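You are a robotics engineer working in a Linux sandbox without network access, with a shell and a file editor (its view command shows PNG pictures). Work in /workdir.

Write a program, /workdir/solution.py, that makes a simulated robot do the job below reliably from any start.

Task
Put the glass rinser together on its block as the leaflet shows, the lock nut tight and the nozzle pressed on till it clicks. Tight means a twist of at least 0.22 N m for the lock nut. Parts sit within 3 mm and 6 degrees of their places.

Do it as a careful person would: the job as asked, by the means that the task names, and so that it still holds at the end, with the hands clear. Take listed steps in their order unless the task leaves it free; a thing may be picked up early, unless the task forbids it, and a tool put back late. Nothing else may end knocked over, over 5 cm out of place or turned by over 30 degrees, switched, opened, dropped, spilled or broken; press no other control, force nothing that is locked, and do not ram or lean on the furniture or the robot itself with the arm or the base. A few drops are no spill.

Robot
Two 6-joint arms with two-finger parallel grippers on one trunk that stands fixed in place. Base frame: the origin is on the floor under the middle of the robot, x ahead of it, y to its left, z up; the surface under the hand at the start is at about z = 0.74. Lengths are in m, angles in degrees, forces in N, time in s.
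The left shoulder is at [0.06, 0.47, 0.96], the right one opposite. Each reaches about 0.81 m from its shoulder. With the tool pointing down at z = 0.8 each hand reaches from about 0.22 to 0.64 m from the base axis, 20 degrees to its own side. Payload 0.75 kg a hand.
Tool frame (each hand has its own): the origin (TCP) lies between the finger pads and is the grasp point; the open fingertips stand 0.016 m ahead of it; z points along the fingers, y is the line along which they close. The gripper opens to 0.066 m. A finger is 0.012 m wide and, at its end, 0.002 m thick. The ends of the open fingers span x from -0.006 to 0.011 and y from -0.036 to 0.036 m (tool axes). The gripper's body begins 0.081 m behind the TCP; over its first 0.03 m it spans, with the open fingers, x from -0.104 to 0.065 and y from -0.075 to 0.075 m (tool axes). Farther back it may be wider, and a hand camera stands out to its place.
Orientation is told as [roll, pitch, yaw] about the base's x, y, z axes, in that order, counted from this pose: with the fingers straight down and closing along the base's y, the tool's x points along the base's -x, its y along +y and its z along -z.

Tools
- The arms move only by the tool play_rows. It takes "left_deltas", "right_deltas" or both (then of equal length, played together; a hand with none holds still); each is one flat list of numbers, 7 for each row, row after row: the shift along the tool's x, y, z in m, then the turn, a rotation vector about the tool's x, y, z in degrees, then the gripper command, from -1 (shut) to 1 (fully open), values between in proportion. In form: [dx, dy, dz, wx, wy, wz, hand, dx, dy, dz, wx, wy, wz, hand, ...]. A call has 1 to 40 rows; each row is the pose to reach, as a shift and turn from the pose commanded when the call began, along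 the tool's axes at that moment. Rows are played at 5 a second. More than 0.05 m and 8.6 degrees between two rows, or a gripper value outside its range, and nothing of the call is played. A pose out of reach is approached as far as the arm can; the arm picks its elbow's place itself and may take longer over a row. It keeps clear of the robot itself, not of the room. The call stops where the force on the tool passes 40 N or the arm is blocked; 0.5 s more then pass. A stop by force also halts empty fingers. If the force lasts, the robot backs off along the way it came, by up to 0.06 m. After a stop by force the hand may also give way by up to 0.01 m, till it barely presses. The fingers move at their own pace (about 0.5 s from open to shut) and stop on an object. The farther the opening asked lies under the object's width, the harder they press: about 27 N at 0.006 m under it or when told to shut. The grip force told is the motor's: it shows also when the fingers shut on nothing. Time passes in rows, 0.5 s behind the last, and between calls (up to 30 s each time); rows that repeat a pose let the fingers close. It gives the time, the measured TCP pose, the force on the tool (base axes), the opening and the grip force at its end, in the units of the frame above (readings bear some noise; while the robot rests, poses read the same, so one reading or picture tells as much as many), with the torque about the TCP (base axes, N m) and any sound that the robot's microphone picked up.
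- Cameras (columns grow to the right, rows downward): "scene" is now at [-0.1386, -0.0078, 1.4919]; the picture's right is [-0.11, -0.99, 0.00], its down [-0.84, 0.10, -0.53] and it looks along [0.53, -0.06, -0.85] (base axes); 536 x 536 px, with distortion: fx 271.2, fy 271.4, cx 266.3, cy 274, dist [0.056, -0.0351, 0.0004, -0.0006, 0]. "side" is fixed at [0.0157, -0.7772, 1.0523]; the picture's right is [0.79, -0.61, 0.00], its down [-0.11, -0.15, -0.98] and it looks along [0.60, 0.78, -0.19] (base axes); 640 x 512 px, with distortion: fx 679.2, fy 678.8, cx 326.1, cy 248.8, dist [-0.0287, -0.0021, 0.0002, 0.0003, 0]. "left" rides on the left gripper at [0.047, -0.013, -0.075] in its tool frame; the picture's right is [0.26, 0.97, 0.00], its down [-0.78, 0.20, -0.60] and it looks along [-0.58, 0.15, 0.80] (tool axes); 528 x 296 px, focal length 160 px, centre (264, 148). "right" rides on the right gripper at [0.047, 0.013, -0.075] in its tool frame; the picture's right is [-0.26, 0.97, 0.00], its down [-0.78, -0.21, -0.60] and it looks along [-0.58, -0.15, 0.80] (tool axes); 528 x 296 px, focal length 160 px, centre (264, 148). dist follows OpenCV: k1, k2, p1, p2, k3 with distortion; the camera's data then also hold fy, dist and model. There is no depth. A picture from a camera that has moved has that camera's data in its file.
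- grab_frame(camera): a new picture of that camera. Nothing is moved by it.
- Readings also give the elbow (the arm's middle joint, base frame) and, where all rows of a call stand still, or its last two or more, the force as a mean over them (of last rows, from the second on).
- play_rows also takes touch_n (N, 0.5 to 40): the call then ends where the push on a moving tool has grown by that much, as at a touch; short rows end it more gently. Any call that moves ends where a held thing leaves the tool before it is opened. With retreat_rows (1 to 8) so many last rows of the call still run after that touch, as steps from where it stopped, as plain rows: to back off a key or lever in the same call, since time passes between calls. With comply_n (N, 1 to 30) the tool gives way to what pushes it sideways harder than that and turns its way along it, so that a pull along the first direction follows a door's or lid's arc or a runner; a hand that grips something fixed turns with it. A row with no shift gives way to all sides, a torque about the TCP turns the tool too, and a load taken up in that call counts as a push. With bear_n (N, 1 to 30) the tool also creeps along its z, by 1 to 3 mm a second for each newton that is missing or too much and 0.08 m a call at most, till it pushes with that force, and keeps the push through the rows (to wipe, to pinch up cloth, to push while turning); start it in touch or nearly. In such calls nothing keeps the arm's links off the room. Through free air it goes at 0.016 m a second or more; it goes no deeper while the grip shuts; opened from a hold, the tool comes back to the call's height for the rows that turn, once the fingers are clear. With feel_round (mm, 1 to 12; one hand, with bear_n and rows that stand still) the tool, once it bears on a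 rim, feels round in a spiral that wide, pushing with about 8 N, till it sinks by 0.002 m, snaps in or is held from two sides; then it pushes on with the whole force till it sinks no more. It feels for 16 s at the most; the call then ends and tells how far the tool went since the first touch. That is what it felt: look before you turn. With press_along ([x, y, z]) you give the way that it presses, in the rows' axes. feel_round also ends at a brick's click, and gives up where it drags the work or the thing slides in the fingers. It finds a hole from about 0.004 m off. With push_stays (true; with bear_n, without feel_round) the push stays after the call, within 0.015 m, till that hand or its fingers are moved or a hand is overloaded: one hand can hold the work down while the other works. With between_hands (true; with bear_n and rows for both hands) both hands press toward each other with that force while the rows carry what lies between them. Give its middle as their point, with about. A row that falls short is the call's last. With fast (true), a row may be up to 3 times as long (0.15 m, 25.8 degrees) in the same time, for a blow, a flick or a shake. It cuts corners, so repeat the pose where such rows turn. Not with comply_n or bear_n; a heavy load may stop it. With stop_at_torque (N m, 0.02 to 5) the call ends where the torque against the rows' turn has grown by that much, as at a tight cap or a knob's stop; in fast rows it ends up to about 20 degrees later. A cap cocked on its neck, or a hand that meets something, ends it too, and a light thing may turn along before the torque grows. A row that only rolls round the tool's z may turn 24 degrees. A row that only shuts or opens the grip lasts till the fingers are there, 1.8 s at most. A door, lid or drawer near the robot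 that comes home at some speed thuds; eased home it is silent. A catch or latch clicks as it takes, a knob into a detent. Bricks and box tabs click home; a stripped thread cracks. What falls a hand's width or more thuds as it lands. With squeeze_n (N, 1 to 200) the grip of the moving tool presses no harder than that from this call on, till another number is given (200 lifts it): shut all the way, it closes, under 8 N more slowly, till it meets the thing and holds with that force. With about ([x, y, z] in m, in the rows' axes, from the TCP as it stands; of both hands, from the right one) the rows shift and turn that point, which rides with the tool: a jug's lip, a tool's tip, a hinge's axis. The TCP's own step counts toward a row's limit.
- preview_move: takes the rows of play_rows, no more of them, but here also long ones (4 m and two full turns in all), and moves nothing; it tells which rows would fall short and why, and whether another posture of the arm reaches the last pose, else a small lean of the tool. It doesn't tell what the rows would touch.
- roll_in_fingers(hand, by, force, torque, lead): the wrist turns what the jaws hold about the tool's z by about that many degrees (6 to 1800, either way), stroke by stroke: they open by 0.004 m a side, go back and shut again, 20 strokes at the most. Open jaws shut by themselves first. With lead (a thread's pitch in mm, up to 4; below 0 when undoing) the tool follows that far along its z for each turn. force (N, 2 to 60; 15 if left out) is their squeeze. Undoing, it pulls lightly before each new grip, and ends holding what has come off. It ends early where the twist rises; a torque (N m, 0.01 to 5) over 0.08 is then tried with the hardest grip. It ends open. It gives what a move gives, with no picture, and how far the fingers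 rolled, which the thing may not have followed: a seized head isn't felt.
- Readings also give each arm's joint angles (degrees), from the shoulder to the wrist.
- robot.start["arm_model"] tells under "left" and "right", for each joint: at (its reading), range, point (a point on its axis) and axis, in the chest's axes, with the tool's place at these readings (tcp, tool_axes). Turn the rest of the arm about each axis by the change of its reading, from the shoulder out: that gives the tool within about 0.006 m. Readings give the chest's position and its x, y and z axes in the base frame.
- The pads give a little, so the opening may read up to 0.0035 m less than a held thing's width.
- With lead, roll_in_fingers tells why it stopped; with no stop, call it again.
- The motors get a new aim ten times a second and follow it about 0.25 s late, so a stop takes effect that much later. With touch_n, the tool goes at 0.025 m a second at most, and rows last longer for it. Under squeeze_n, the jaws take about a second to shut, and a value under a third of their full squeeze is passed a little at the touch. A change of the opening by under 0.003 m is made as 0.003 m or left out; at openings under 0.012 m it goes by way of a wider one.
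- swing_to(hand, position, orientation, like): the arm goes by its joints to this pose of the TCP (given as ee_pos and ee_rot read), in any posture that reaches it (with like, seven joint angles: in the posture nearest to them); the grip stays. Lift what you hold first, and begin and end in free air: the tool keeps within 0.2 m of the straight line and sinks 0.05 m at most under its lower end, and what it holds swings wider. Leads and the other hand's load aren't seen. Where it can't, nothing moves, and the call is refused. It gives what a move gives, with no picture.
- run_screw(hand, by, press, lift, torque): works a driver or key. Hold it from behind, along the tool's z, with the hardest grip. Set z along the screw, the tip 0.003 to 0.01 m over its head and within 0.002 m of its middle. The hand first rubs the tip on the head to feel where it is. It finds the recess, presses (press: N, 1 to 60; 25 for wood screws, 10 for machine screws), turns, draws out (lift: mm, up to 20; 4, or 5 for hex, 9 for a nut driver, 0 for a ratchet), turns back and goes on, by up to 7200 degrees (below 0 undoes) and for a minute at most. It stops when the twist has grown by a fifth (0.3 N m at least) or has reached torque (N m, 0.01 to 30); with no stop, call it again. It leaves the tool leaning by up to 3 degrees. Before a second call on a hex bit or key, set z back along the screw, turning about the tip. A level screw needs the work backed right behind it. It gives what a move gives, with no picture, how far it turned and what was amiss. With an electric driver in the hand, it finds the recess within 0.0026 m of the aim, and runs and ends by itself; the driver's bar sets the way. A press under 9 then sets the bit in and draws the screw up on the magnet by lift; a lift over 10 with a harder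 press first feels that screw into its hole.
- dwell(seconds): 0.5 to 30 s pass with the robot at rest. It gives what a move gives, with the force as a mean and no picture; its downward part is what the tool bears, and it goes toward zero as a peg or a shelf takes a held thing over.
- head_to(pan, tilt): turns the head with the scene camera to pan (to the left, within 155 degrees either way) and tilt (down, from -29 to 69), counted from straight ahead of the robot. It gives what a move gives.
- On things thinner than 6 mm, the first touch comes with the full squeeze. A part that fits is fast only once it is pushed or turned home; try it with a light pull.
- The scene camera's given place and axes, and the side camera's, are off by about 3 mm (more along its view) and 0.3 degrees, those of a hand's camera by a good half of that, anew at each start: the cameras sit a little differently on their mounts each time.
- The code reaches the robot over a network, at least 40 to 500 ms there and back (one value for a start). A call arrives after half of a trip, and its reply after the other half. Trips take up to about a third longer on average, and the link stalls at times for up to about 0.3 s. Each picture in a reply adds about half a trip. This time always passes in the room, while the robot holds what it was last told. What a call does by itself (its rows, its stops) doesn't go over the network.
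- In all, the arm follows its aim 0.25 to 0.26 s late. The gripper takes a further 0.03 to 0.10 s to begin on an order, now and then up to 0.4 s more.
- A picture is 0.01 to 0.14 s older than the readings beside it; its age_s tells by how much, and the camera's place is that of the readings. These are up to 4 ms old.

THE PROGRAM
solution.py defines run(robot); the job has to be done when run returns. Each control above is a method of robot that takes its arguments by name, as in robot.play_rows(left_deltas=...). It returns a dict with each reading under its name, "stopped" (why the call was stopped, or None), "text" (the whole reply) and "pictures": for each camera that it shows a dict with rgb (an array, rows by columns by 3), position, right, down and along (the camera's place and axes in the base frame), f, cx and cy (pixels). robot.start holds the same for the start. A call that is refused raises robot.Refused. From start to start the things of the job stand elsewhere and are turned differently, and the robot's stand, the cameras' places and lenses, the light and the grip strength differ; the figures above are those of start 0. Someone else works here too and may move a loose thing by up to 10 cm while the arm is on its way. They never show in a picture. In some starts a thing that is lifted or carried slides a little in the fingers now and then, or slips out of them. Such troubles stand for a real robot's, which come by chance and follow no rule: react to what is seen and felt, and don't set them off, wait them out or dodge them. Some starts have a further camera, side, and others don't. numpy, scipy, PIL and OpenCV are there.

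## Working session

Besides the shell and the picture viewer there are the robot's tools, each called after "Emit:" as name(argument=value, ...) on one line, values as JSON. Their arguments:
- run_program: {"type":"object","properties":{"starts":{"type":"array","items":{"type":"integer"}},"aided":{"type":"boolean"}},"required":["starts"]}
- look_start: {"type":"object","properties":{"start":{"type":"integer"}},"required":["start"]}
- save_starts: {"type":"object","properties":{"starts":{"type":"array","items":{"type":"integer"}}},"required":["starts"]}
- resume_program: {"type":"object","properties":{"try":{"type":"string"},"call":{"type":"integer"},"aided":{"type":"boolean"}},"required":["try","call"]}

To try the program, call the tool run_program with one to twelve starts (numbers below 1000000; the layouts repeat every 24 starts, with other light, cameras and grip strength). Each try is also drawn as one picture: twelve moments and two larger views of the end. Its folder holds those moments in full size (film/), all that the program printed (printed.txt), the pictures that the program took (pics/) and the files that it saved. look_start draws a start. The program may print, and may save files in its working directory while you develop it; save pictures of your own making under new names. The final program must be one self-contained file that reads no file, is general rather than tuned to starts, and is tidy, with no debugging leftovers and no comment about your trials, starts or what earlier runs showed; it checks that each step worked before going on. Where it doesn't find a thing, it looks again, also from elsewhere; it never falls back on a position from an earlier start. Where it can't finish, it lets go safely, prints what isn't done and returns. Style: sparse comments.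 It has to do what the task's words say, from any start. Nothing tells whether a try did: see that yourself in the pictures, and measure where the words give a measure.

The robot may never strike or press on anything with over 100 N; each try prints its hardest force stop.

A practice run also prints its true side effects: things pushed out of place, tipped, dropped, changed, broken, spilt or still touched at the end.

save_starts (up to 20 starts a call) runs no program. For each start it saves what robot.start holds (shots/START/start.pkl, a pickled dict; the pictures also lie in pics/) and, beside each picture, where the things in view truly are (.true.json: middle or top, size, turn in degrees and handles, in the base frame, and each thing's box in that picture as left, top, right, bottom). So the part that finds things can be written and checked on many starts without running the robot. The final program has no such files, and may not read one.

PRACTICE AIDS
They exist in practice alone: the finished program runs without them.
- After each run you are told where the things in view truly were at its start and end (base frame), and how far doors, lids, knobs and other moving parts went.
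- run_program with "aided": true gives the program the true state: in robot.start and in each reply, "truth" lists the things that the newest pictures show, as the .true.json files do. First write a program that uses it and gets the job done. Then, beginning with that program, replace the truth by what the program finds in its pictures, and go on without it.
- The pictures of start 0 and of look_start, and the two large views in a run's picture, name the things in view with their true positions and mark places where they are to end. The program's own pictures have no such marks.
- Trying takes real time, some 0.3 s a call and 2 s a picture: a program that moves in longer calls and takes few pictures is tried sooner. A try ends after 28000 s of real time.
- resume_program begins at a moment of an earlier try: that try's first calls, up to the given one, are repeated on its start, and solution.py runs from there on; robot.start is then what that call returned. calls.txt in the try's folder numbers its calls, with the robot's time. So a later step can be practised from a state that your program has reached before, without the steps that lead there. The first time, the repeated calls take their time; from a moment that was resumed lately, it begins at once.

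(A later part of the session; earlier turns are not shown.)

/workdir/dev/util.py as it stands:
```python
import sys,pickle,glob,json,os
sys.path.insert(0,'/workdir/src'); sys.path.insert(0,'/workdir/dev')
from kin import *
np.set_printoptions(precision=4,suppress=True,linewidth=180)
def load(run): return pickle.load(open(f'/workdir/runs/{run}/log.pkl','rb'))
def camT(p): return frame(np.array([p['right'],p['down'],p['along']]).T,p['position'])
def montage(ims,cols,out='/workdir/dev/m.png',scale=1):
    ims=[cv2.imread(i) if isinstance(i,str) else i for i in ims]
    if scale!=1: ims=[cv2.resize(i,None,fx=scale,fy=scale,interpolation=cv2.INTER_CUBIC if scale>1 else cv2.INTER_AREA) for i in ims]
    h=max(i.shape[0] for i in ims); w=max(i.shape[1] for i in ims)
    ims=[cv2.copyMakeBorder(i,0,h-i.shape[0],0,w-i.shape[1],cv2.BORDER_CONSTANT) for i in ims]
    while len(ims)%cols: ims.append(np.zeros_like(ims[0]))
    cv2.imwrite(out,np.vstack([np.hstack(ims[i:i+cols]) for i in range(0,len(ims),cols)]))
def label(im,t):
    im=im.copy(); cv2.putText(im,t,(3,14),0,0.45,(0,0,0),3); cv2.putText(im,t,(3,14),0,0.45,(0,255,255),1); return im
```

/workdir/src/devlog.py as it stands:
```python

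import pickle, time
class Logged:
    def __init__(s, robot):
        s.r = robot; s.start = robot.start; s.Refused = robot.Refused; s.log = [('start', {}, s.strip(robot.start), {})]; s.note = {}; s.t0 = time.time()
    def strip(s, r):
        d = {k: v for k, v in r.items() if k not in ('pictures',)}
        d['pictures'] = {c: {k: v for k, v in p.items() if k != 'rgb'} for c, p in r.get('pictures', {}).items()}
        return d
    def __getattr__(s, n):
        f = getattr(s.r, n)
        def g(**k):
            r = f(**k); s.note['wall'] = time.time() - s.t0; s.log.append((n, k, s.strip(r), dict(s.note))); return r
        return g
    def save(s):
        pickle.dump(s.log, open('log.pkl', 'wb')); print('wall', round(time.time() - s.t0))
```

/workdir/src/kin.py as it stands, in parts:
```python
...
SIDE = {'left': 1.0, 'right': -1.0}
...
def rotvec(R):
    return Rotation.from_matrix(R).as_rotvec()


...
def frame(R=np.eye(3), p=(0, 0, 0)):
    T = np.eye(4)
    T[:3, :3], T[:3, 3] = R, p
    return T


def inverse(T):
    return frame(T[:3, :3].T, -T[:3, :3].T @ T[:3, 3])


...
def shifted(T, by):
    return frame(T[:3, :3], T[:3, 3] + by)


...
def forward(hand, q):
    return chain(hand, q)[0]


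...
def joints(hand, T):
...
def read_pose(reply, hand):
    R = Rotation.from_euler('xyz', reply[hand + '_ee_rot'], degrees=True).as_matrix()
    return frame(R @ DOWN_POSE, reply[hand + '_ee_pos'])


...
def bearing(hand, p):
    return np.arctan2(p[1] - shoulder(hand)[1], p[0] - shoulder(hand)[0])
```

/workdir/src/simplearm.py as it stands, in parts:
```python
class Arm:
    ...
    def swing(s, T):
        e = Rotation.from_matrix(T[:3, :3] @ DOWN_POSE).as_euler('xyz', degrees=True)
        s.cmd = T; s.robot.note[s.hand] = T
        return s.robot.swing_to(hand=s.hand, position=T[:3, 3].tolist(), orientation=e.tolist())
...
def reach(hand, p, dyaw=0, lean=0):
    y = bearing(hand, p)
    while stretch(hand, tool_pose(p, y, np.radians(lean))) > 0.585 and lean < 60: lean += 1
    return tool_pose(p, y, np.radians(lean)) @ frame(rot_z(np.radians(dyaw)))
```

View /workdir/dev/m.png

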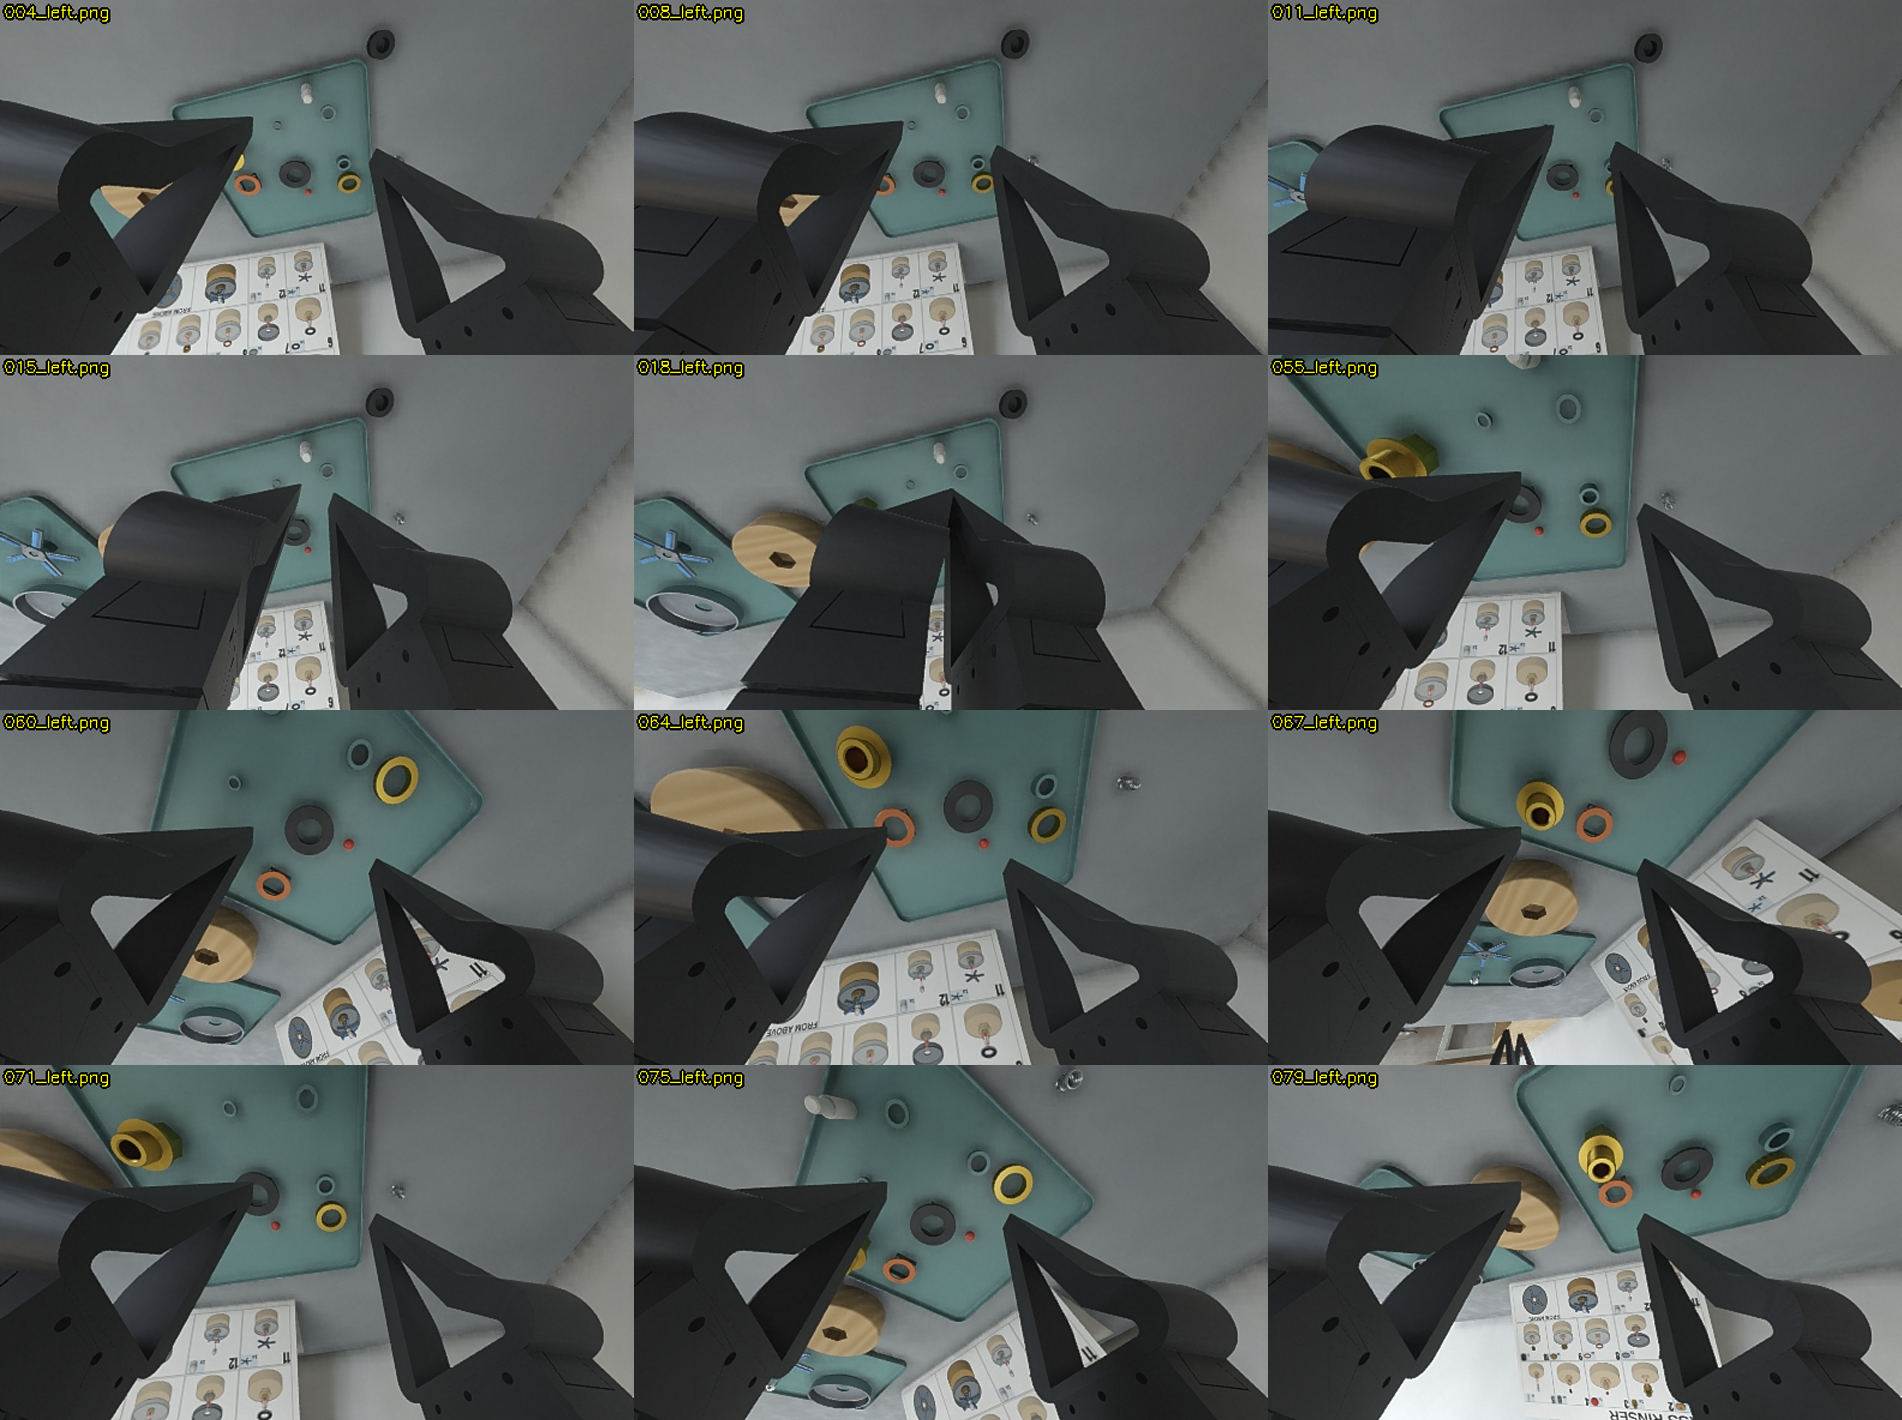

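```bash
cd /workdir/dev; cat > a1.py <<'E'
from util import *
np.set_printoptions(precision=2,suppress=True,linewidth=180,formatter={'float':lambda x:f'{x:6.2f}'})
for run,h in (('005_start1','left'),('005_start4','right')):
    log=load(run)
    print(run,h)
    for i,(n,k,r,note) in enumerate(log):
        if h+'_ee_pos' not in r or h not in note or i<12: continue
        q=np.degrees(joints(h,read_pose(r,h))); qc=np.degrees(joints(h,note[h]))
        print(f'{i:3d}',n[:5],f"{r['time_s']:5.1f}",q,q-qc,np.array(r[h+'_contact_force']),r['stopped'] or '')
E
python3 a1.py
```

```text
005_start1 left
 12 play_  12.0 [-25.46  12.44 100.44   0.10  68.12  -0.30] [ -0.18   0.63   0.39   0.10  -0.01  -0.30] [ -0.20  -0.20   0.60] 
 15 play_  14.5 [-25.43  12.41 100.49   0.10  68.30  -0.26] [ -0.15   0.59   0.44   0.10   0.17  -0.26] [ -3.80   2.10  -0.20] 
 18 play_  16.5 [-22.53  15.07 103.23   2.83  70.87   2.60] [ -0.26   0.26   0.17  -0.17  -0.26  -0.40] [  0.20  -1.00   1.70] 
 19 dwell  17.8 [-22.57  15.07 103.35   2.95  70.84   2.62] [ -0.29   0.26   0.30  -0.05  -0.29  -0.38] [  1.30  -0.90   1.50] 
 20 dwell  19.1 [-22.55  15.14 103.35   2.96  70.88   2.63] [ -0.27   0.33   0.29  -0.04  -0.26  -0.37] [ -0.30   0.50   1.30] 
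 21 dwell  20.4 [-22.55  15.12 103.42   2.96  70.82   2.63] [ -0.27   0.31   0.37  -0.04  -0.31  -0.37] [  0.50   0.60   1.40] 
 22 play_  21.4 [-22.42  15.27 103.62   3.25  71.06   2.77] [ -0.44   0.15   0.26  -0.05  -0.37  -0.53] [  0.30  -0.40   2.30] 
 23 play_  22.4 [-21.91  15.79 103.82   3.36  71.71   3.35] [ -0.23   0.37   0.17  -0.24  -0.03  -0.25] [ -0.90   0.30   1.60] 
 24 play_  23.4 [-21.89  15.82 103.77   3.25  71.63   3.40] [  0.09   0.71   0.42  -0.05   0.20   0.10] [ -0.30  -0.10  -0.10] 
 25 play_  24.4 [-21.90  15.82 103.80   3.02  71.32   3.46] [  0.38   1.00   0.75   0.02   0.19   0.46] [ -2.00   0.40  -1.10] 
 26 dwell  25.8 [-21.87  15.81 103.77   2.91  71.26   3.52] [  0.41   1.00   0.71  -0.09   0.13   0.52] [ -0.70  -0.20  -0.80] 
 27 dwell  27.1 [-21.87  15.83 103.70   2.91  71.31   3.52] [  0.41   1.02   0.64  -0.09   0.18   0.52] [ -0.80   0.80  -0.50] 
 28 dwell  28.3 [-21.90  15.74 103.76   2.90  71.25   3.49] [  0.38   0.92   0.70  -0.10   0.12   0.49] [  0.20   0.90  -0.80] 
 29 play_  29.4 [-22.19  15.74 103.69   2.92  70.82   3.19] [  0.39   1.23   0.93   0.22  -0.01   0.49] [ -1.20   0.60  -1.50] 
 30 play_  30.4 [-22.46  15.73 103.23   2.33  70.84   2.72] [  0.42   1.52   0.78  -0.07   0.31   0.32] [ -0.40   0.50  -2.10] 
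 31 play_  31.4 [-22.76  15.40 103.16   2.13  70.35   2.48] [  0.42   1.49   1.01   0.03   0.12   0.38] [ -0.80   1.00  -2.80] 
 32 play_  32.4 [-23.16  15.16 102.66   1.99  69.91   2.03] [  0.31   1.54   0.81   0.19  -0.02   0.23] [  2.40  -0.30  -2.40] 
 33 play_  33.5 [-23.71  14.63 102.45   1.53  69.59   1.44] [  0.16   1.41   0.99   0.13   0.06   0.04] [  1.40   0.60  -2.60] 
 34 play_  34.5 [-23.75  14.23 102.10   0.94  69.35   1.50] [  0.52   1.42   1.04  -0.06   0.22   0.50] [ -0.30   0.90  -2.70] 
 35 play_  35.5 [-24.55  13.76 101.67   0.73  68.75   0.88] [  0.23   1.45   1.12   0.23   0.12   0.38] [  1.00   1.20  -2.70] 
 36 play_  36.4 [-24.92  13.14 101.32   0.01  68.04   0.28] [  0.36   1.32   1.27   0.01  -0.09   0.28] [  1.10  -0.20  -1.80] 
 37 play_  37.5 [-25.99  12.20 100.27  -0.76  67.22  -0.39] [  0.29   1.38   1.22   0.24   0.09   0.61] [ -0.30   0.80  -3.00] 
 38 play_  38.5 [-27.85  10.37  98.13  -3.01  65.55  -2.29] [  0.43   1.55   1.08  -0.01   0.42   0.71] [ -0.40  -0.20  -2.60] 
 39 dwell  39.9 [-27.83  10.35  98.01  -3.10  65.58  -2.33] [  0.45   1.54   0.95  -0.10   0.45   0.67] [  0.10   0.20  -2.50] 
 40 dwell  41.2 [-27.84  10.32  97.98  -3.09  65.54  -2.35] [  0.43   1.50   0.93  -0.09   0.41   0.65] [ -0.20   0.00  -2.50] 
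 41 dwell  42.5 [-27.90  10.28  98.00  -3.08  65.46  -2.40] [  0.38   1.46   0.95  -0.08   0.33   0.60] [  0.80  -0.30  -1.50] 
 42 play_  43.5 [-27.54  10.26  98.18  -2.08  66.16  -2.29] [ -0.26   0.45   0.12  -0.08   0.03  -0.29] [  1.80  -1.60   1.10] 
 43 play_  44.4 [-26.39  10.99  99.20  -1.44  66.98  -0.93] [ -0.11   0.17   0.15  -0.44  -0.15   0.07] [ -0.10  -0.40   1.10] 
 44 play_  45.4 [-25.63  12.01 100.33  -0.11  67.76  -0.29] [ -0.35   0.19   0.28  -0.11  -0.37  -0.29] [  0.90  -0.10   2.20] 
 45 play_  46.5 [-25.57  12.13 100.29  -0.11  68.08  -0.23] [ -0.29   0.31   0.24  -0.11  -0.05  -0.23] [ -0.30   0.30   0.30] 
 46 play_  49.5 [-18.31  22.30  99.05  -0.03  52.35   0.21] [ -0.25   0.36   1.10  -0.03   0.04   0.21] [ -4.20   0.70   1.60] 
 50 play_  54.0 [-23.30  38.01  69.37   0.02  74.04  45.78] [  0.20   0.44   1.07   0.02  -0.10  -0.37] [ -6.60   2.00  -0.30] 
 53 play_  57.8 [-27.30  41.36  61.54   0.01  78.50   0.30] [  0.28   0.37   1.28   0.01  -0.24   0.30] [ -6.60   3.50  -0.30] 
 56 play_  61.8 [-32.13  27.34  87.20   0.15  52.34  44.04] [  0.25   1.86   0.09   0.15   0.25  -0.23] [  5.60  -2.30  -1.10] 
 59 play_  66.0 [-19.13  29.52  80.94   0.11  70.84   0.04] [ -0.16   0.40   1.03   0.11  -0.13   0.04] [ -6.50   2.90   0.10] 
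 63 play_  70.5 [-19.52  33.32  79.41  -0.07  68.69  48.10] [  0.32   0.52   0.97  -0.07  -0.07  -0.28] [ -5.60   2.30  -0.20] 
 66 play_  74.5 [-36.68  19.88 100.00  -0.21  41.22   0.27] [  0.18   1.62   0.24  -0.21   0.13   0.27] [  5.30  -2.80  -0.90] 
 69 play_  78.5 [-30.76  19.04  95.59   0.03  67.63 -12.16] [ -0.30   1.24   1.04   0.03  -0.03   0.21] [ -0.80   0.70  -2.70] 
 72 play_  82.6 [-29.25  37.54  65.04  -0.01  78.62  -0.44] [ -0.31   0.10   1.68  -0.01  -0.58  -0.44] [ -7.10   3.00  -1.00] 
 76 play_  87.7 [-29.29  37.78  71.08  -0.07  66.76 -78.64] [  0.36   1.87   0.35  -0.07  -0.04   0.43] [  6.20  -3.00  -0.30] 
 79 play_  92.3 [-26.37  35.53  69.55  -0.11  77.32  -0.14] [ -0.29   1.68   1.02  -0.11  -0.31  -0.14] [  0.60  -0.90  -2.20] 
 82 play_  96.3 [-35.82  31.57  83.10   0.04  67.17  41.84] [  0.24   1.73   0.31   0.04  -0.20  -0.26] [  5.70  -3.40  -1.30] 
005_start4 right
 12 play_  10.3 [ 25.33  13.26 100.34   0.01  68.00   0.23] [  0.05   1.45   0.29   0.01  -0.13   0.23] [  4.20   1.90  -0.40] 
 15 play_  12.3 [ 25.33  13.22 100.40   0.01  67.98   0.23] [  0.05   1.41   0.34   0.01  -0.15   0.23] [  4.40   2.60  -0.70] 
 18 play_  13.8 [ 27.91  15.05 103.13   3.01  70.89   2.38] [ -0.37   0.24   0.07   0.01  -0.24  -0.62] [  0.30   0.90   0.50] 
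 19 dwell  15.0 [ 27.84  15.15 103.14   3.13  70.98   2.38] [ -0.43   0.33   0.08   0.13  -0.15  -0.62] [  0.30  -0.10   1.00] 
 20 dwell  16.1 [ 27.86  15.13 103.19   3.13  70.95   2.39] [ -0.42   0.31   0.14   0.13  -0.18  -0.61] [  0.60  -0.30   1.40] 
 21 dwell  17.3 [ 27.87  15.18 103.17   3.14  71.02   2.40] [ -0.41   0.36   0.12   0.14  -0.11  -0.60] [  0.60  -0.90   1.50] 
 22 play_  18.2 [ 28.06  15.33 103.60   3.30  71.13   2.44] [ -0.52   0.21   0.25   0.00  -0.30  -0.86] [  0.40  -0.60   1.30] 
 23 play_  19.1 [ 28.43  15.71 103.89   3.52  71.42   3.14] [ -0.44   0.29   0.23  -0.08  -0.31  -0.46] [  0.20  -0.50   1.20] 
 24 play_  20.0 [ 28.40  15.78 103.84   3.31  71.60   3.17] [ -0.18   0.67   0.49   0.01   0.17  -0.13] [ -1.50  -0.70   0.20] 
 25 play_  20.9 [ 28.45  15.84 103.79   3.07  71.21   3.19] [  0.17   1.03   0.74   0.07   0.08   0.19] [ -2.00   0.10  -0.90] 
 26 dwell  22.1 [ 28.44  15.85 103.73   3.07  71.26   3.18] [  0.16   1.04   0.68   0.07   0.13   0.18] [ -1.30   0.20  -2.50] 
 27 dwell  23.2 [ 28.44  15.82 103.75   3.06  71.17   3.18] [  0.16   1.00   0.70   0.06   0.04   0.18] [ -0.50  -0.60  -0.40] 
 28 dwell  24.6 [ 28.43  15.79 103.69   3.06  71.27   3.18] [  0.16   0.97   0.64   0.06   0.14   0.18] [ -1.50  -1.60  -1.20] 
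 29 play_  25.4 [ 28.15  15.85 103.64   3.00  70.86   3.00] [  0.17   1.34   0.89   0.30   0.03   0.30] [ -0.50   1.00  -2.40] 
 30 play_  26.3 [ 27.85  15.59 103.49   2.72  70.61   2.40] [  0.17   1.37   1.04   0.32   0.08   0.00] [ -0.20   0.20  -3.00] 
 31 play_  27.2 [ 27.67  15.53 102.94   2.12  70.55   2.43] [  0.30   1.61   0.78   0.02   0.32   0.33] [ -0.80   0.00  -1.90] 
 32 play_  28.1 [ 27.48  15.25 102.74   1.83  70.15   2.33] [  0.41   1.63   0.88   0.03   0.22   0.53] [  0.30   0.60  -2.60] 
 33 play_  29.0 [ 27.11  14.83 102.24   1.44  69.79   1.60] [  0.43   1.62   0.79   0.04   0.26   0.20] [  0.20   0.60  -1.90] 
 34 play_  29.9 [ 26.52  14.36 101.89   1.25  69.31   1.27] [  0.24   1.55   0.84   0.25   0.18   0.27] [ -0.10   0.10  -2.50] 
 35 play_  30.8 [ 25.99  13.78 101.63   0.70  68.69   0.53] [  0.21   1.46   1.07   0.20   0.06   0.03] [ -0.80   0.20  -3.20] 
 36 play_  31.6 [ 25.37  13.39 100.95   0.22  68.36  -0.01] [  0.09   1.58   0.90   0.22   0.23  -0.01] [  0.10   0.20  -2.50] 
 37 play_  32.7 [ 24.47  12.23 100.11  -0.75  67.15  -0.94] [  0.19   1.41   1.05   0.25   0.02   0.06] [ -0.80   0.00  -2.70] 
 38 play_  33.6 [ 22.41  10.46  97.80  -2.76  65.79  -2.54] [  0.13   1.64   0.74   0.24   0.66   0.46] [  1.10  -0.50  -2.90] 
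 39 dwell  34.8 [ 22.39  10.16  97.86  -2.94  65.41  -2.56] [  0.12   1.35   0.81   0.06   0.28   0.44] [  1.70   0.30  -2.20] 
 40 dwell  35.9 [ 22.38  10.18  97.78  -2.93  65.48  -2.58] [  0.11   1.36   0.73   0.07   0.35   0.42] [  1.00  -0.10  -2.20] 
 41 dwell  37.1 [ 22.36  10.12  97.79  -2.92  65.43  -2.61] [  0.08   1.30   0.73   0.08   0.30   0.39] [  1.80   1.30  -1.70] 
 42 play_  38.1 [ 23.01  10.25  98.07  -2.08  66.38  -2.34] [ -0.27   0.43   0.02  -0.08   0.25  -0.34] [  0.70  -0.30   1.60] 
 43 play_  39.0 [ 24.14  10.99  99.13  -1.23  67.15  -0.98] [ -0.14   0.18   0.07  -0.23   0.02   0.02] [  1.40  -0.50   1.60] 
 44 play_  39.8 [ 25.04  12.07 100.09  -0.11  68.25  -0.32] [ -0.23   0.25   0.03  -0.11   0.12  -0.32] [  0.90  -0.70   1.30] 
 45 play_  40.7 [ 25.07  12.09 100.13  -0.11  68.27  -0.29] [ -0.21   0.28   0.08  -0.11   0.14  -0.29] [  0.70  -0.20   1.10] 
 46 play_  43.8 [ 43.79  51.48  43.72   0.10  84.50   0.38] [ -0.03   0.14   1.85   0.10  -0.60   0.38] [ -7.90  -6.50  -1.00] 
 50 play_  47.6 [ 34.63  37.59  71.06  -0.08  73.61 -47.03] [  0.25   1.95   0.20  -0.08   0.11   0.42] [  6.60   3.90  -0.40] 
 53 play_  50.9 [ 36.79  52.59  43.26   0.02  80.85  -0.32] [ -0.14   0.99   0.25   0.02   0.46  -0.32] [ -8.30  -6.30   0.00] 
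 56 play_  54.5 [ 28.66  52.52  43.27  -0.06  85.71  -5.94] [  0.24   2.08   1.08  -0.06  -0.09   0.57] [  0.60  -0.10  -1.70] 
 59 play_  58.3 [ 38.77  47.97  48.77   0.09  85.96  -0.14] [ -0.17   2.43  -0.03   0.09   0.30  -0.14] [  8.40   7.20   0.20] 
 63 play_  62.2 [ 48.51  42.64  57.01   0.09  82.59  59.87] [ -0.20   2.20   0.12   0.09  -0.07  -0.37] [  5.90   6.60  -0.80] 
 66 play_  65.8 [ 38.02  19.73 101.24  -0.60  36.83   0.86] [  0.37   1.61   0.25  -0.60   0.03   0.86] [  4.00   3.10  -0.90] 
 69 play_  69.4 [ 47.39  34.00  69.33  -0.13  77.97  52.01] [ -0.03   0.43   0.93  -0.13  -0.07  -0.28] [ -3.50  -4.70  -0.90] 
 72 play_  73.0 [ 48.41  41.72  64.44   0.02  75.64   0.50] [ -0.24   0.68   0.49   0.02   0.63   0.50] [ -4.50  -5.60   0.10] 
 76 play_  77.4 [ 34.62  24.25  92.69  -0.26  47.14 -18.52] [  0.30   1.83   0.11  -0.26   0.28   0.62] [  5.10   4.50  -1.70] 
 79 play_  81.6 [ 41.09  42.28  63.39  -0.01  75.92  -0.20] [ -0.31   0.53   1.14  -0.01  -0.06  -0.20] [ -4.60  -4.40   0.30] 
 82 play_  85.1 [ 41.77  33.32  78.39  -0.07  70.66  25.97] [ -0.25   2.13  -0.07  -0.07   0.31  -0.42] [  5.30   4.00  -1.90] 
```

```bash
cd /workdir/src; cat > exp2.py <<'E'

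def run(robot):
    robot = Logged(robot)
    try: go(robot)
    finally: robot.save()
def go(robot):
    L, R = Arm(robot, 'left'), Arm(robot, 'right')
    L.swing(reach('left', [0.5, 0.15, 0.85])); R.swing(reach('right', [0.5, -0.15, 0.85]))
    q = {a: joints(a.hand, a.cmd) for a in (L, R)}
    def seq(ds, tag):
        robot.note['tag'] = tag; robot.note['d'] = ds[-1]
        k = {}
        for a in (L, R):
            rows = []
            for d in ds:
                T = forward(a.hand, q[a] + np.radians(d) * np.array([1, -1, 1, 1, 1, 1])); D = inverse(a.cmd) @ T
                rows += [*D[:3, 3], *np.degrees(rotvec(D[:3, :3])), 1]
            a.cmd = T; robot.note[a.hand] = T; k[a.hand + '_deltas'] = [float(x) for x in rows]
        robot.play_rows(**k)
    seq([-2, -1, 0], 'pre')
    for i in range(1, 41): seq([i * 0.04], 'up')
    for i in range(1, 41): seq([1.6 - i * 0.07], 'down')
    rng = np.random.default_rng(0)
    for i in range(12):
        d = rng.uniform(-0.5, 0.5); seq([d - 2, d - 2, d - 1.5, d - 1, d - .5, d], 'oneway')
    for i in range(12):
        d = rng.uniform(-0.5, 0.5); seq([d + a * (-1) ** j for j, a in enumerate([1.5, 1.3, 1.1, .9, .75, .6, .45, .3, .15, 0])], 'dither')
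    for i in range(10): robot.dwell(seconds=0.5)
E
cat kin.py devlog.py simplearm.py exp2.py > ../solution.py
```

```text
(no output)
```

Emit:
run_program(starts=[24,25])

```text
start 24: the program ran to its end; ended at 142 s after 117 calls; force stops 0; side effects: none; picture: runs/006_start24/film.png
truly, at the start (base frame, m): holding block middle [0.502, -0.051, 0.76], turned -92.0 degrees; valve body middle [0.458, 0.085, 0.769], turned -90.0 degrees; valve spring middle [0.523, 0.303, 0.749], turned -96.0 degrees; plunger middle [0.443, 0.169, 0.771], turned 10.0 degrees; rubber seal middle [0.538, 0.157, 0.755], turned -90.0 degrees; drip dish middle [0.599, -0.31, 0.754], turned -92.0 degrees; fibre washer middle [0.538, 0.079, 0.754], turned -90.0 degrees; rubber boot middle [0.437, 0.263, 0.752], turned -60.0 degrees; press star middle [0.482, -0.213, 0.76], turned -92.0 degrees; lock nut middle [0.643, 0.244, 0.75], turned -95.0 degrees; spray nozzle middle [0.469, -0.325, 0.756], turned -92.0 degrees; parts tray middle [0.538, 0.155, 0.748], turned -90.0 degrees; parts tray middle [0.546, -0.267, 0.751], turned -92.0 degrees
truly, at the end (base frame, m): holding block middle [0.502, -0.051, 0.76], turned -92.0 degrees; valve body middle [0.458, 0.085, 0.769], turned -90.0 degrees; valve spring middle [0.523, 0.303, 0.749], turned -96.0 degrees; plunger middle [0.443, 0.169, 0.771], turned 10.0 degrees; rubber seal middle [0.538, 0.157, 0.755], turned -90.0 degrees; drip dish middle [0.599, -0.31, 0.754], turned -92.0 degrees; fibre washer middle [0.538, 0.079, 0.754], turned -90.0 degrees; rubber boot middle [0.437, 0.263, 0.752], turned -60.0 degrees; press star middle [0.482, -0.213, 0.76], turned -92.0 degrees; lock nut middle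 [0.643, 0.244, 0.75], turned -95.0 degrees; spray nozzle middle [0.469, -0.325, 0.756], turned -92.0 degrees; parts tray middle [0.538, 0.155, 0.748], turned -90.0 degrees; parts tray middle [0.546, -0.267, 0.751], turned -92.0 degrees; glass rinser leaflet middle [0.799, -0.094, 0.873], turned -89.0 degrees
wall 131

start 25: the program ran to its end; ended at 169 s after 117 calls; force stops 0; side effects: none; picture: runs/006_start25/film.png
truly, at the start (base frame, m): holding block middle [0.511, 0.049, 0.76], turned -92.0 degrees; valve body middle [0.477, 0.183, 0.769], turned -56.0 degrees; valve ball middle [0.582, 0.268, 0.75], turned -23.0 degrees; valve spring middle [0.558, 0.424, 0.749], turned 87.0 degrees; plunger middle [0.423, 0.304, 0.771], turned 132.0 degrees; rubber seal middle [0.538, 0.257, 0.755], turned -90.0 degrees; drip dish middle [0.594, -0.199, 0.754], turned -88.0 degrees; fibre washer middle [0.538, 0.179, 0.754], turned -90.0 degrees; rubber boot middle [0.396, 0.396, 0.748], turned 135.0 degrees; press star middle [0.47, -0.113, 0.76], turned -88.0 degrees; lock nut middle [0.579, 0.339, 0.75], turned -144.0 degrees; spray nozzle middle [0.465, -0.225, 0.756], turned -88.0 degrees; parts tray middle [0.538, -0.162, 0.751], turned -88.0 degrees; parts tray middle [0.538, 0.255, 0.748], turned -90.0 degrees
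truly, at the end (base frame, m): holding block middle [0.511, 0.049, 0.76], turned -92.0 degrees; valve body middle [0.477, 0.183, 0.769], turned -56.0 degrees; valve ball middle [0.582, 0.268, 0.75], turned -23.0 degrees; valve spring middle [0.558, 0.424, 0.749], turned 87.0 degrees; plunger middle [0.423, 0.304, 0.771], turned 132.0 degrees; rubber seal middle [0.538, 0.257, 0.755], turned -90.0 degrees; drip dish middle [0.594, -0.199, 0.754], turned -88.0 degrees; fibre washer middle [0.538, 0.179, 0.754], turned -90.0 degrees; rubber boot middle [0.396, 0.396, 0.748], turned 135.0 degrees; press star middle [0.47, -0.113, 0.76], turned -88.0 degrees; lock nut middle [0.579, 0.339, 0.75], turned -144.0 degrees; spray nozzle middle [0.465, -0.225, 0.756], turned -88.0 degrees; parts tray middle [0.538, -0.162, 0.751], turned -88.0 degrees; parts tray middle [0.538, 0.255, 0.748], turned -90.0 degrees; glass rinser leaflet middle [0.82, 0.051, 0.873], turned -93.0 degrees
wall 152
```

```bash
cd /workdir/dev; ls ../runs/006*/pics; python3 -c "import matplotlib; print(matplotlib.__version__)"; pip list 2>/dev/null
```

```text
../runs/006_start24/pics:
000_left.json
000_left.png
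000_right.json
000_right.png
000_scene.json
000_scene.png
000_side.json
000_side.png

../runs/006_start25/pics:
000_left.json
000_left.png
000_right.json
000_right.png
000_scene.json
000_scene.png
000_side.json
000_side.pngTraceback (most recent call last):
  File "<string>", line 1, in <module>
    import matplotlib; print(matplotlib.__version__)
    ^^^^^^^^^^^^^^^^^
ModuleNotFoundError: No module named 'matplotlib'
```

```bash
cd /workdir/dev; cat >> util.py <<'E'
def plot(series,w=620,h=260,title='',lines=True):
    im=np.full((h,w,3),255,np.uint8); cols=[(200,0,0),(0,0,220),(0,150,0),(0,140,220),(150,0,150),(0,0,0),(150,150,0),(120,120,120)]
    X=np.concatenate([np.asarray(s[0],float) for s in series]); Y=np.concatenate([np.asarray(s[1],float) for s in series])
    x0,x1,y0,y1=X.min(),X.max()+1e-9,Y.min(),Y.max()+1e-9
    def ticks(a,b):
        st=10**np.floor(np.log10((b-a)/2)); st*=1 if (b-a)/st<8 else 2
        return np.arange(np.ceil(a/st)*st,b,st)
    fx=lambda x:int(40+(x-x0)/(x1-x0)*(w-50)); fy=lambda y:int(h-20-(y-y0)/(y1-y0)*(h-35))
    for t in ticks(x0,x1): cv2.line(im,(fx(t),0),(fx(t),h-15),(225,225,225)); cv2.putText(im,f'{t:.4g}' if abs(t)>1e-9 else '0',(fx(t)-8,h-4),0,0.35,(0,0,0))
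    for t in ticks(y0,y1): cv2.line(im,(35,fy(t)),(w,fy(t)),(225,225,225)); cv2.putText(im,f'{t:.4g}' if abs(t)>1e-9 else '0',(1,fy(t)+4),0,0.35,(0,0,0))
    for i,s in enumerate(series):
        P=[(fx(a),fy(b)) for a,b in zip(s[0],s[1])]
        if lines: cv2.polylines(im,[np.array(P)],False,cols[i%8],1,cv2.LINE_AA)
        for p in P: cv2.circle(im,p,2,cols[i%8],-1)
    cv2.putText(im,title,(45,12),0,0.45,(0,0,0)); return im
E
which gcc g++ cc; cat > a2.py <<'E'
from util import *
D=[]
for run in ('006_start24','006_start25'):
  for h in ('left','right'):
    log=load(run); E=[]
    for i,(n,k,r,note) in enumerate(log):
        if 'tag' not in note: continue
        q=np.degrees(joints(h,read_pose(r,h))); qc=np.degrees(joints(h,note[h])); E.append(np.r_[q,qc])
    D.append(np.array(E))
montage([plot([(range(len(E)),E[:,j]-E[:,6+j]) for E in D],w=900,h=400,title=f'j{j}') for j in range(6)],2)
E
python3 a2.py
```

```text
which: no gcc in (/usr/local/sbin:/usr/local/bin:/usr/sbin:/usr/bin:/sbin:/bin)
which: no g++ in (/usr/local/sbin:/usr/local/bin:/usr/sbin:/usr/bin:/sbin:/bin)
which: no cc in (/usr/local/sbin:/usr/local/bin:/usr/sbin:/usr/bin:/sbin:/bin)
```

View /workdir/dev/m.png

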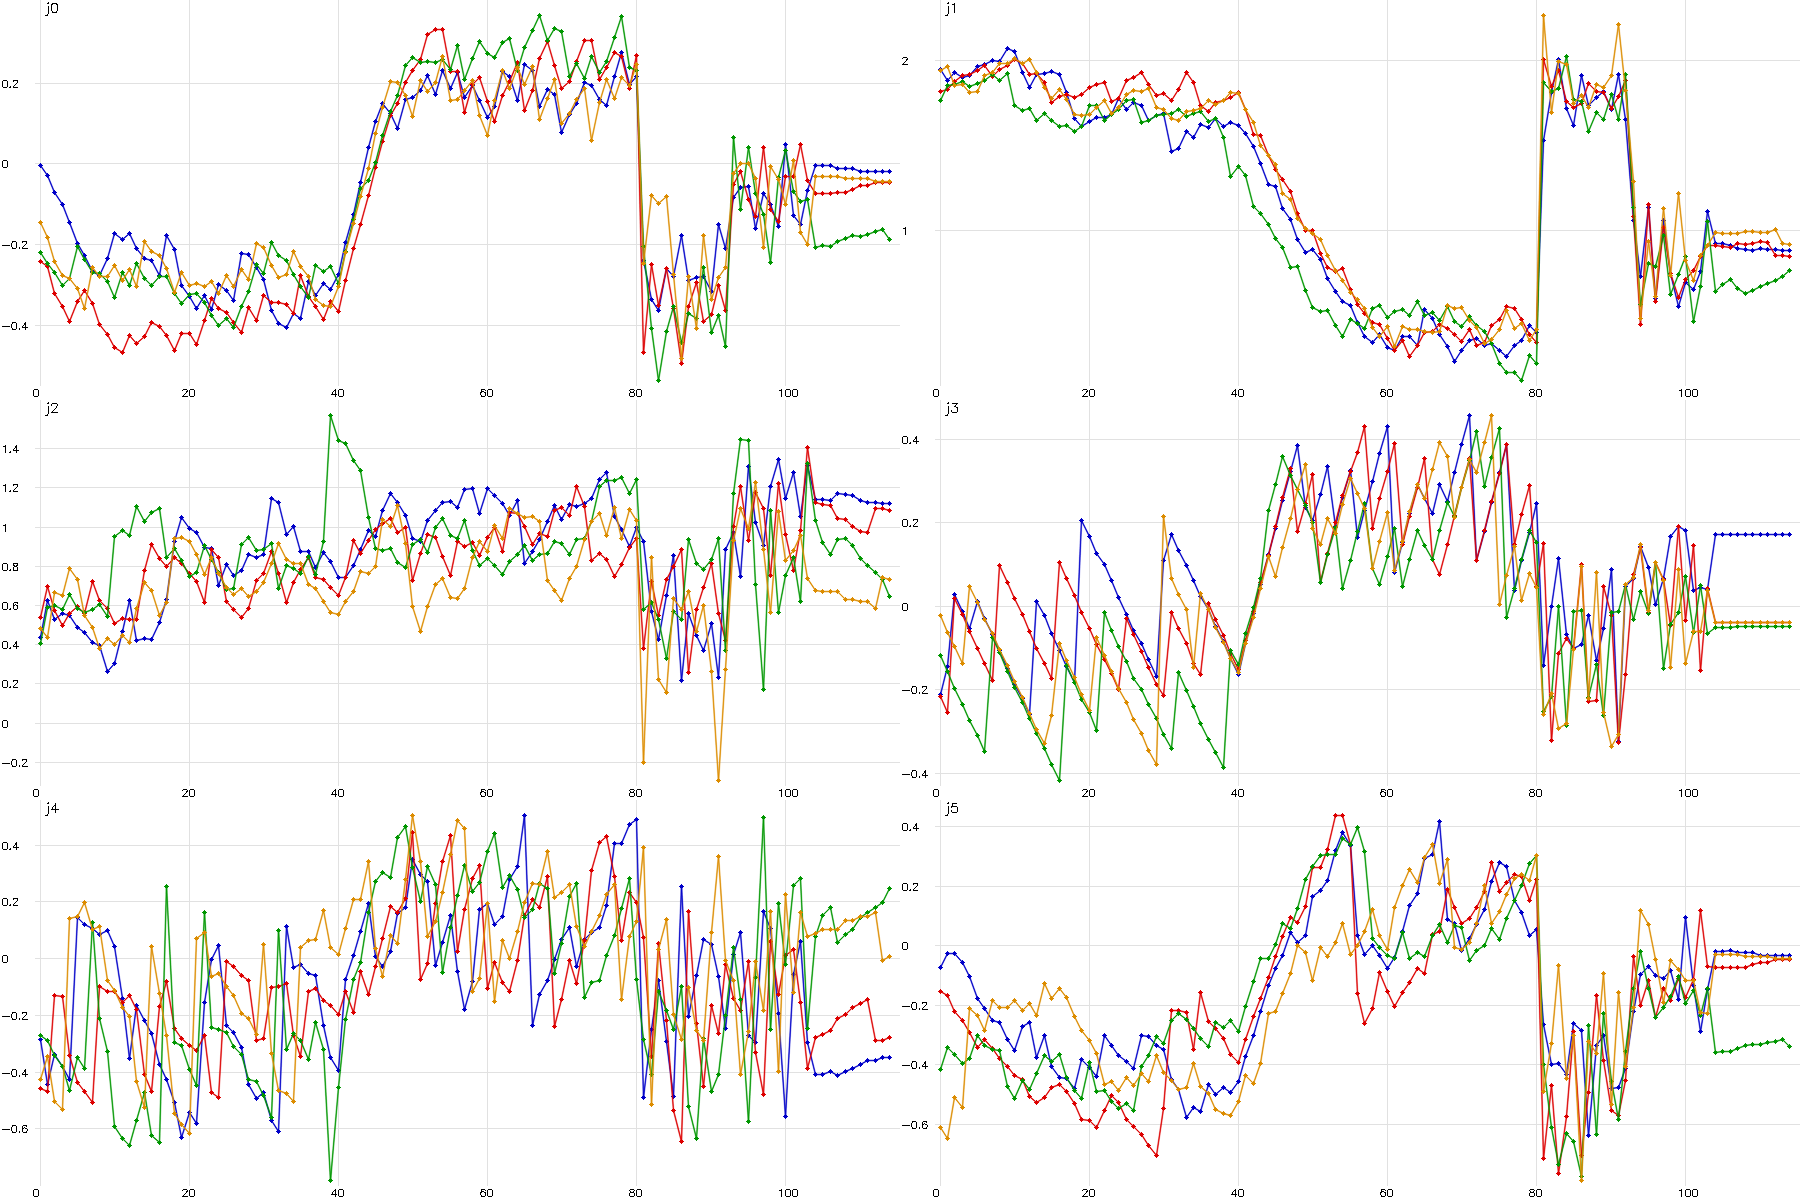

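```bash
cd /workdir/src; cat > exp3.py <<'E'

def run(robot):
    robot = Logged(robot)
    try: go(robot)
    finally: robot.save()
def go(robot):
    tr = {t['name']: t for t in robot.start['truth']}
    L, R = Arm(robot, 'left'), Arm(robot, 'right')
    L.swing(reach('left', [0.42, 0.3, 0.93])); R.swing(reach('right', [0.42, -0.3, 0.93]))
    for c in ('left', 'right'):
        tr.update({t['name']: t for t in robot.grab_frame(camera=c)['truth']})
    ln = ['valve body', 'valve ball', 'valve spring', 'plunger', 'rubber seal', 'fibre washer', 'lock nut', 'rubber boot']
    for a, names in ((L, ln), (R, ['drip dish', 'press star', 'spray nozzle', 'holding block'])):
        for n in names:
            c = np.array(tr[n]['centre']); top = tr[n]['foot_top_z'][1]
            robot.note['tag'] = n
            for lean, dy, back in ((0, 0, 0), (0, 50, -0.03), (25, 0, 0)):
                y = bearing(a.hand, c)
                T = reach(a.hand, [c[0], c[1], max(0.80, top + 0.03)], dy, lean)
                T = T @ frame(p=[back, 0, 0])
                if -T[2, 2] < 0.93: T = shifted(T, [0, 0, 0.012])
                if (lean, dy) == (0, 0): a.go(shifted(T, [0, 0, 0.05]))
                a.go(T, hold=1); robot.grab_frame(camera=a.hand)
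            a.go(shifted(T, [0, 0, 0.05]))
        a.go(reach(a.hand, [0.35, 0.35 * SIDE[a.hand], 0.93]))
    yb = tr['holding block']['centre'][1]
    for p in ([0.66, yb - 0.13, 0.87], [0.66, yb - 0.03, 0.87], [0.69, yb - 0.1, 0.94]):
        R.go(reach('right', p, 0, 75), hold=1); robot.grab_frame(camera='right')
E
cat kin.py devlog.py simplearm.py exp3.py > ../solution.py
```

```text
(no output)
```

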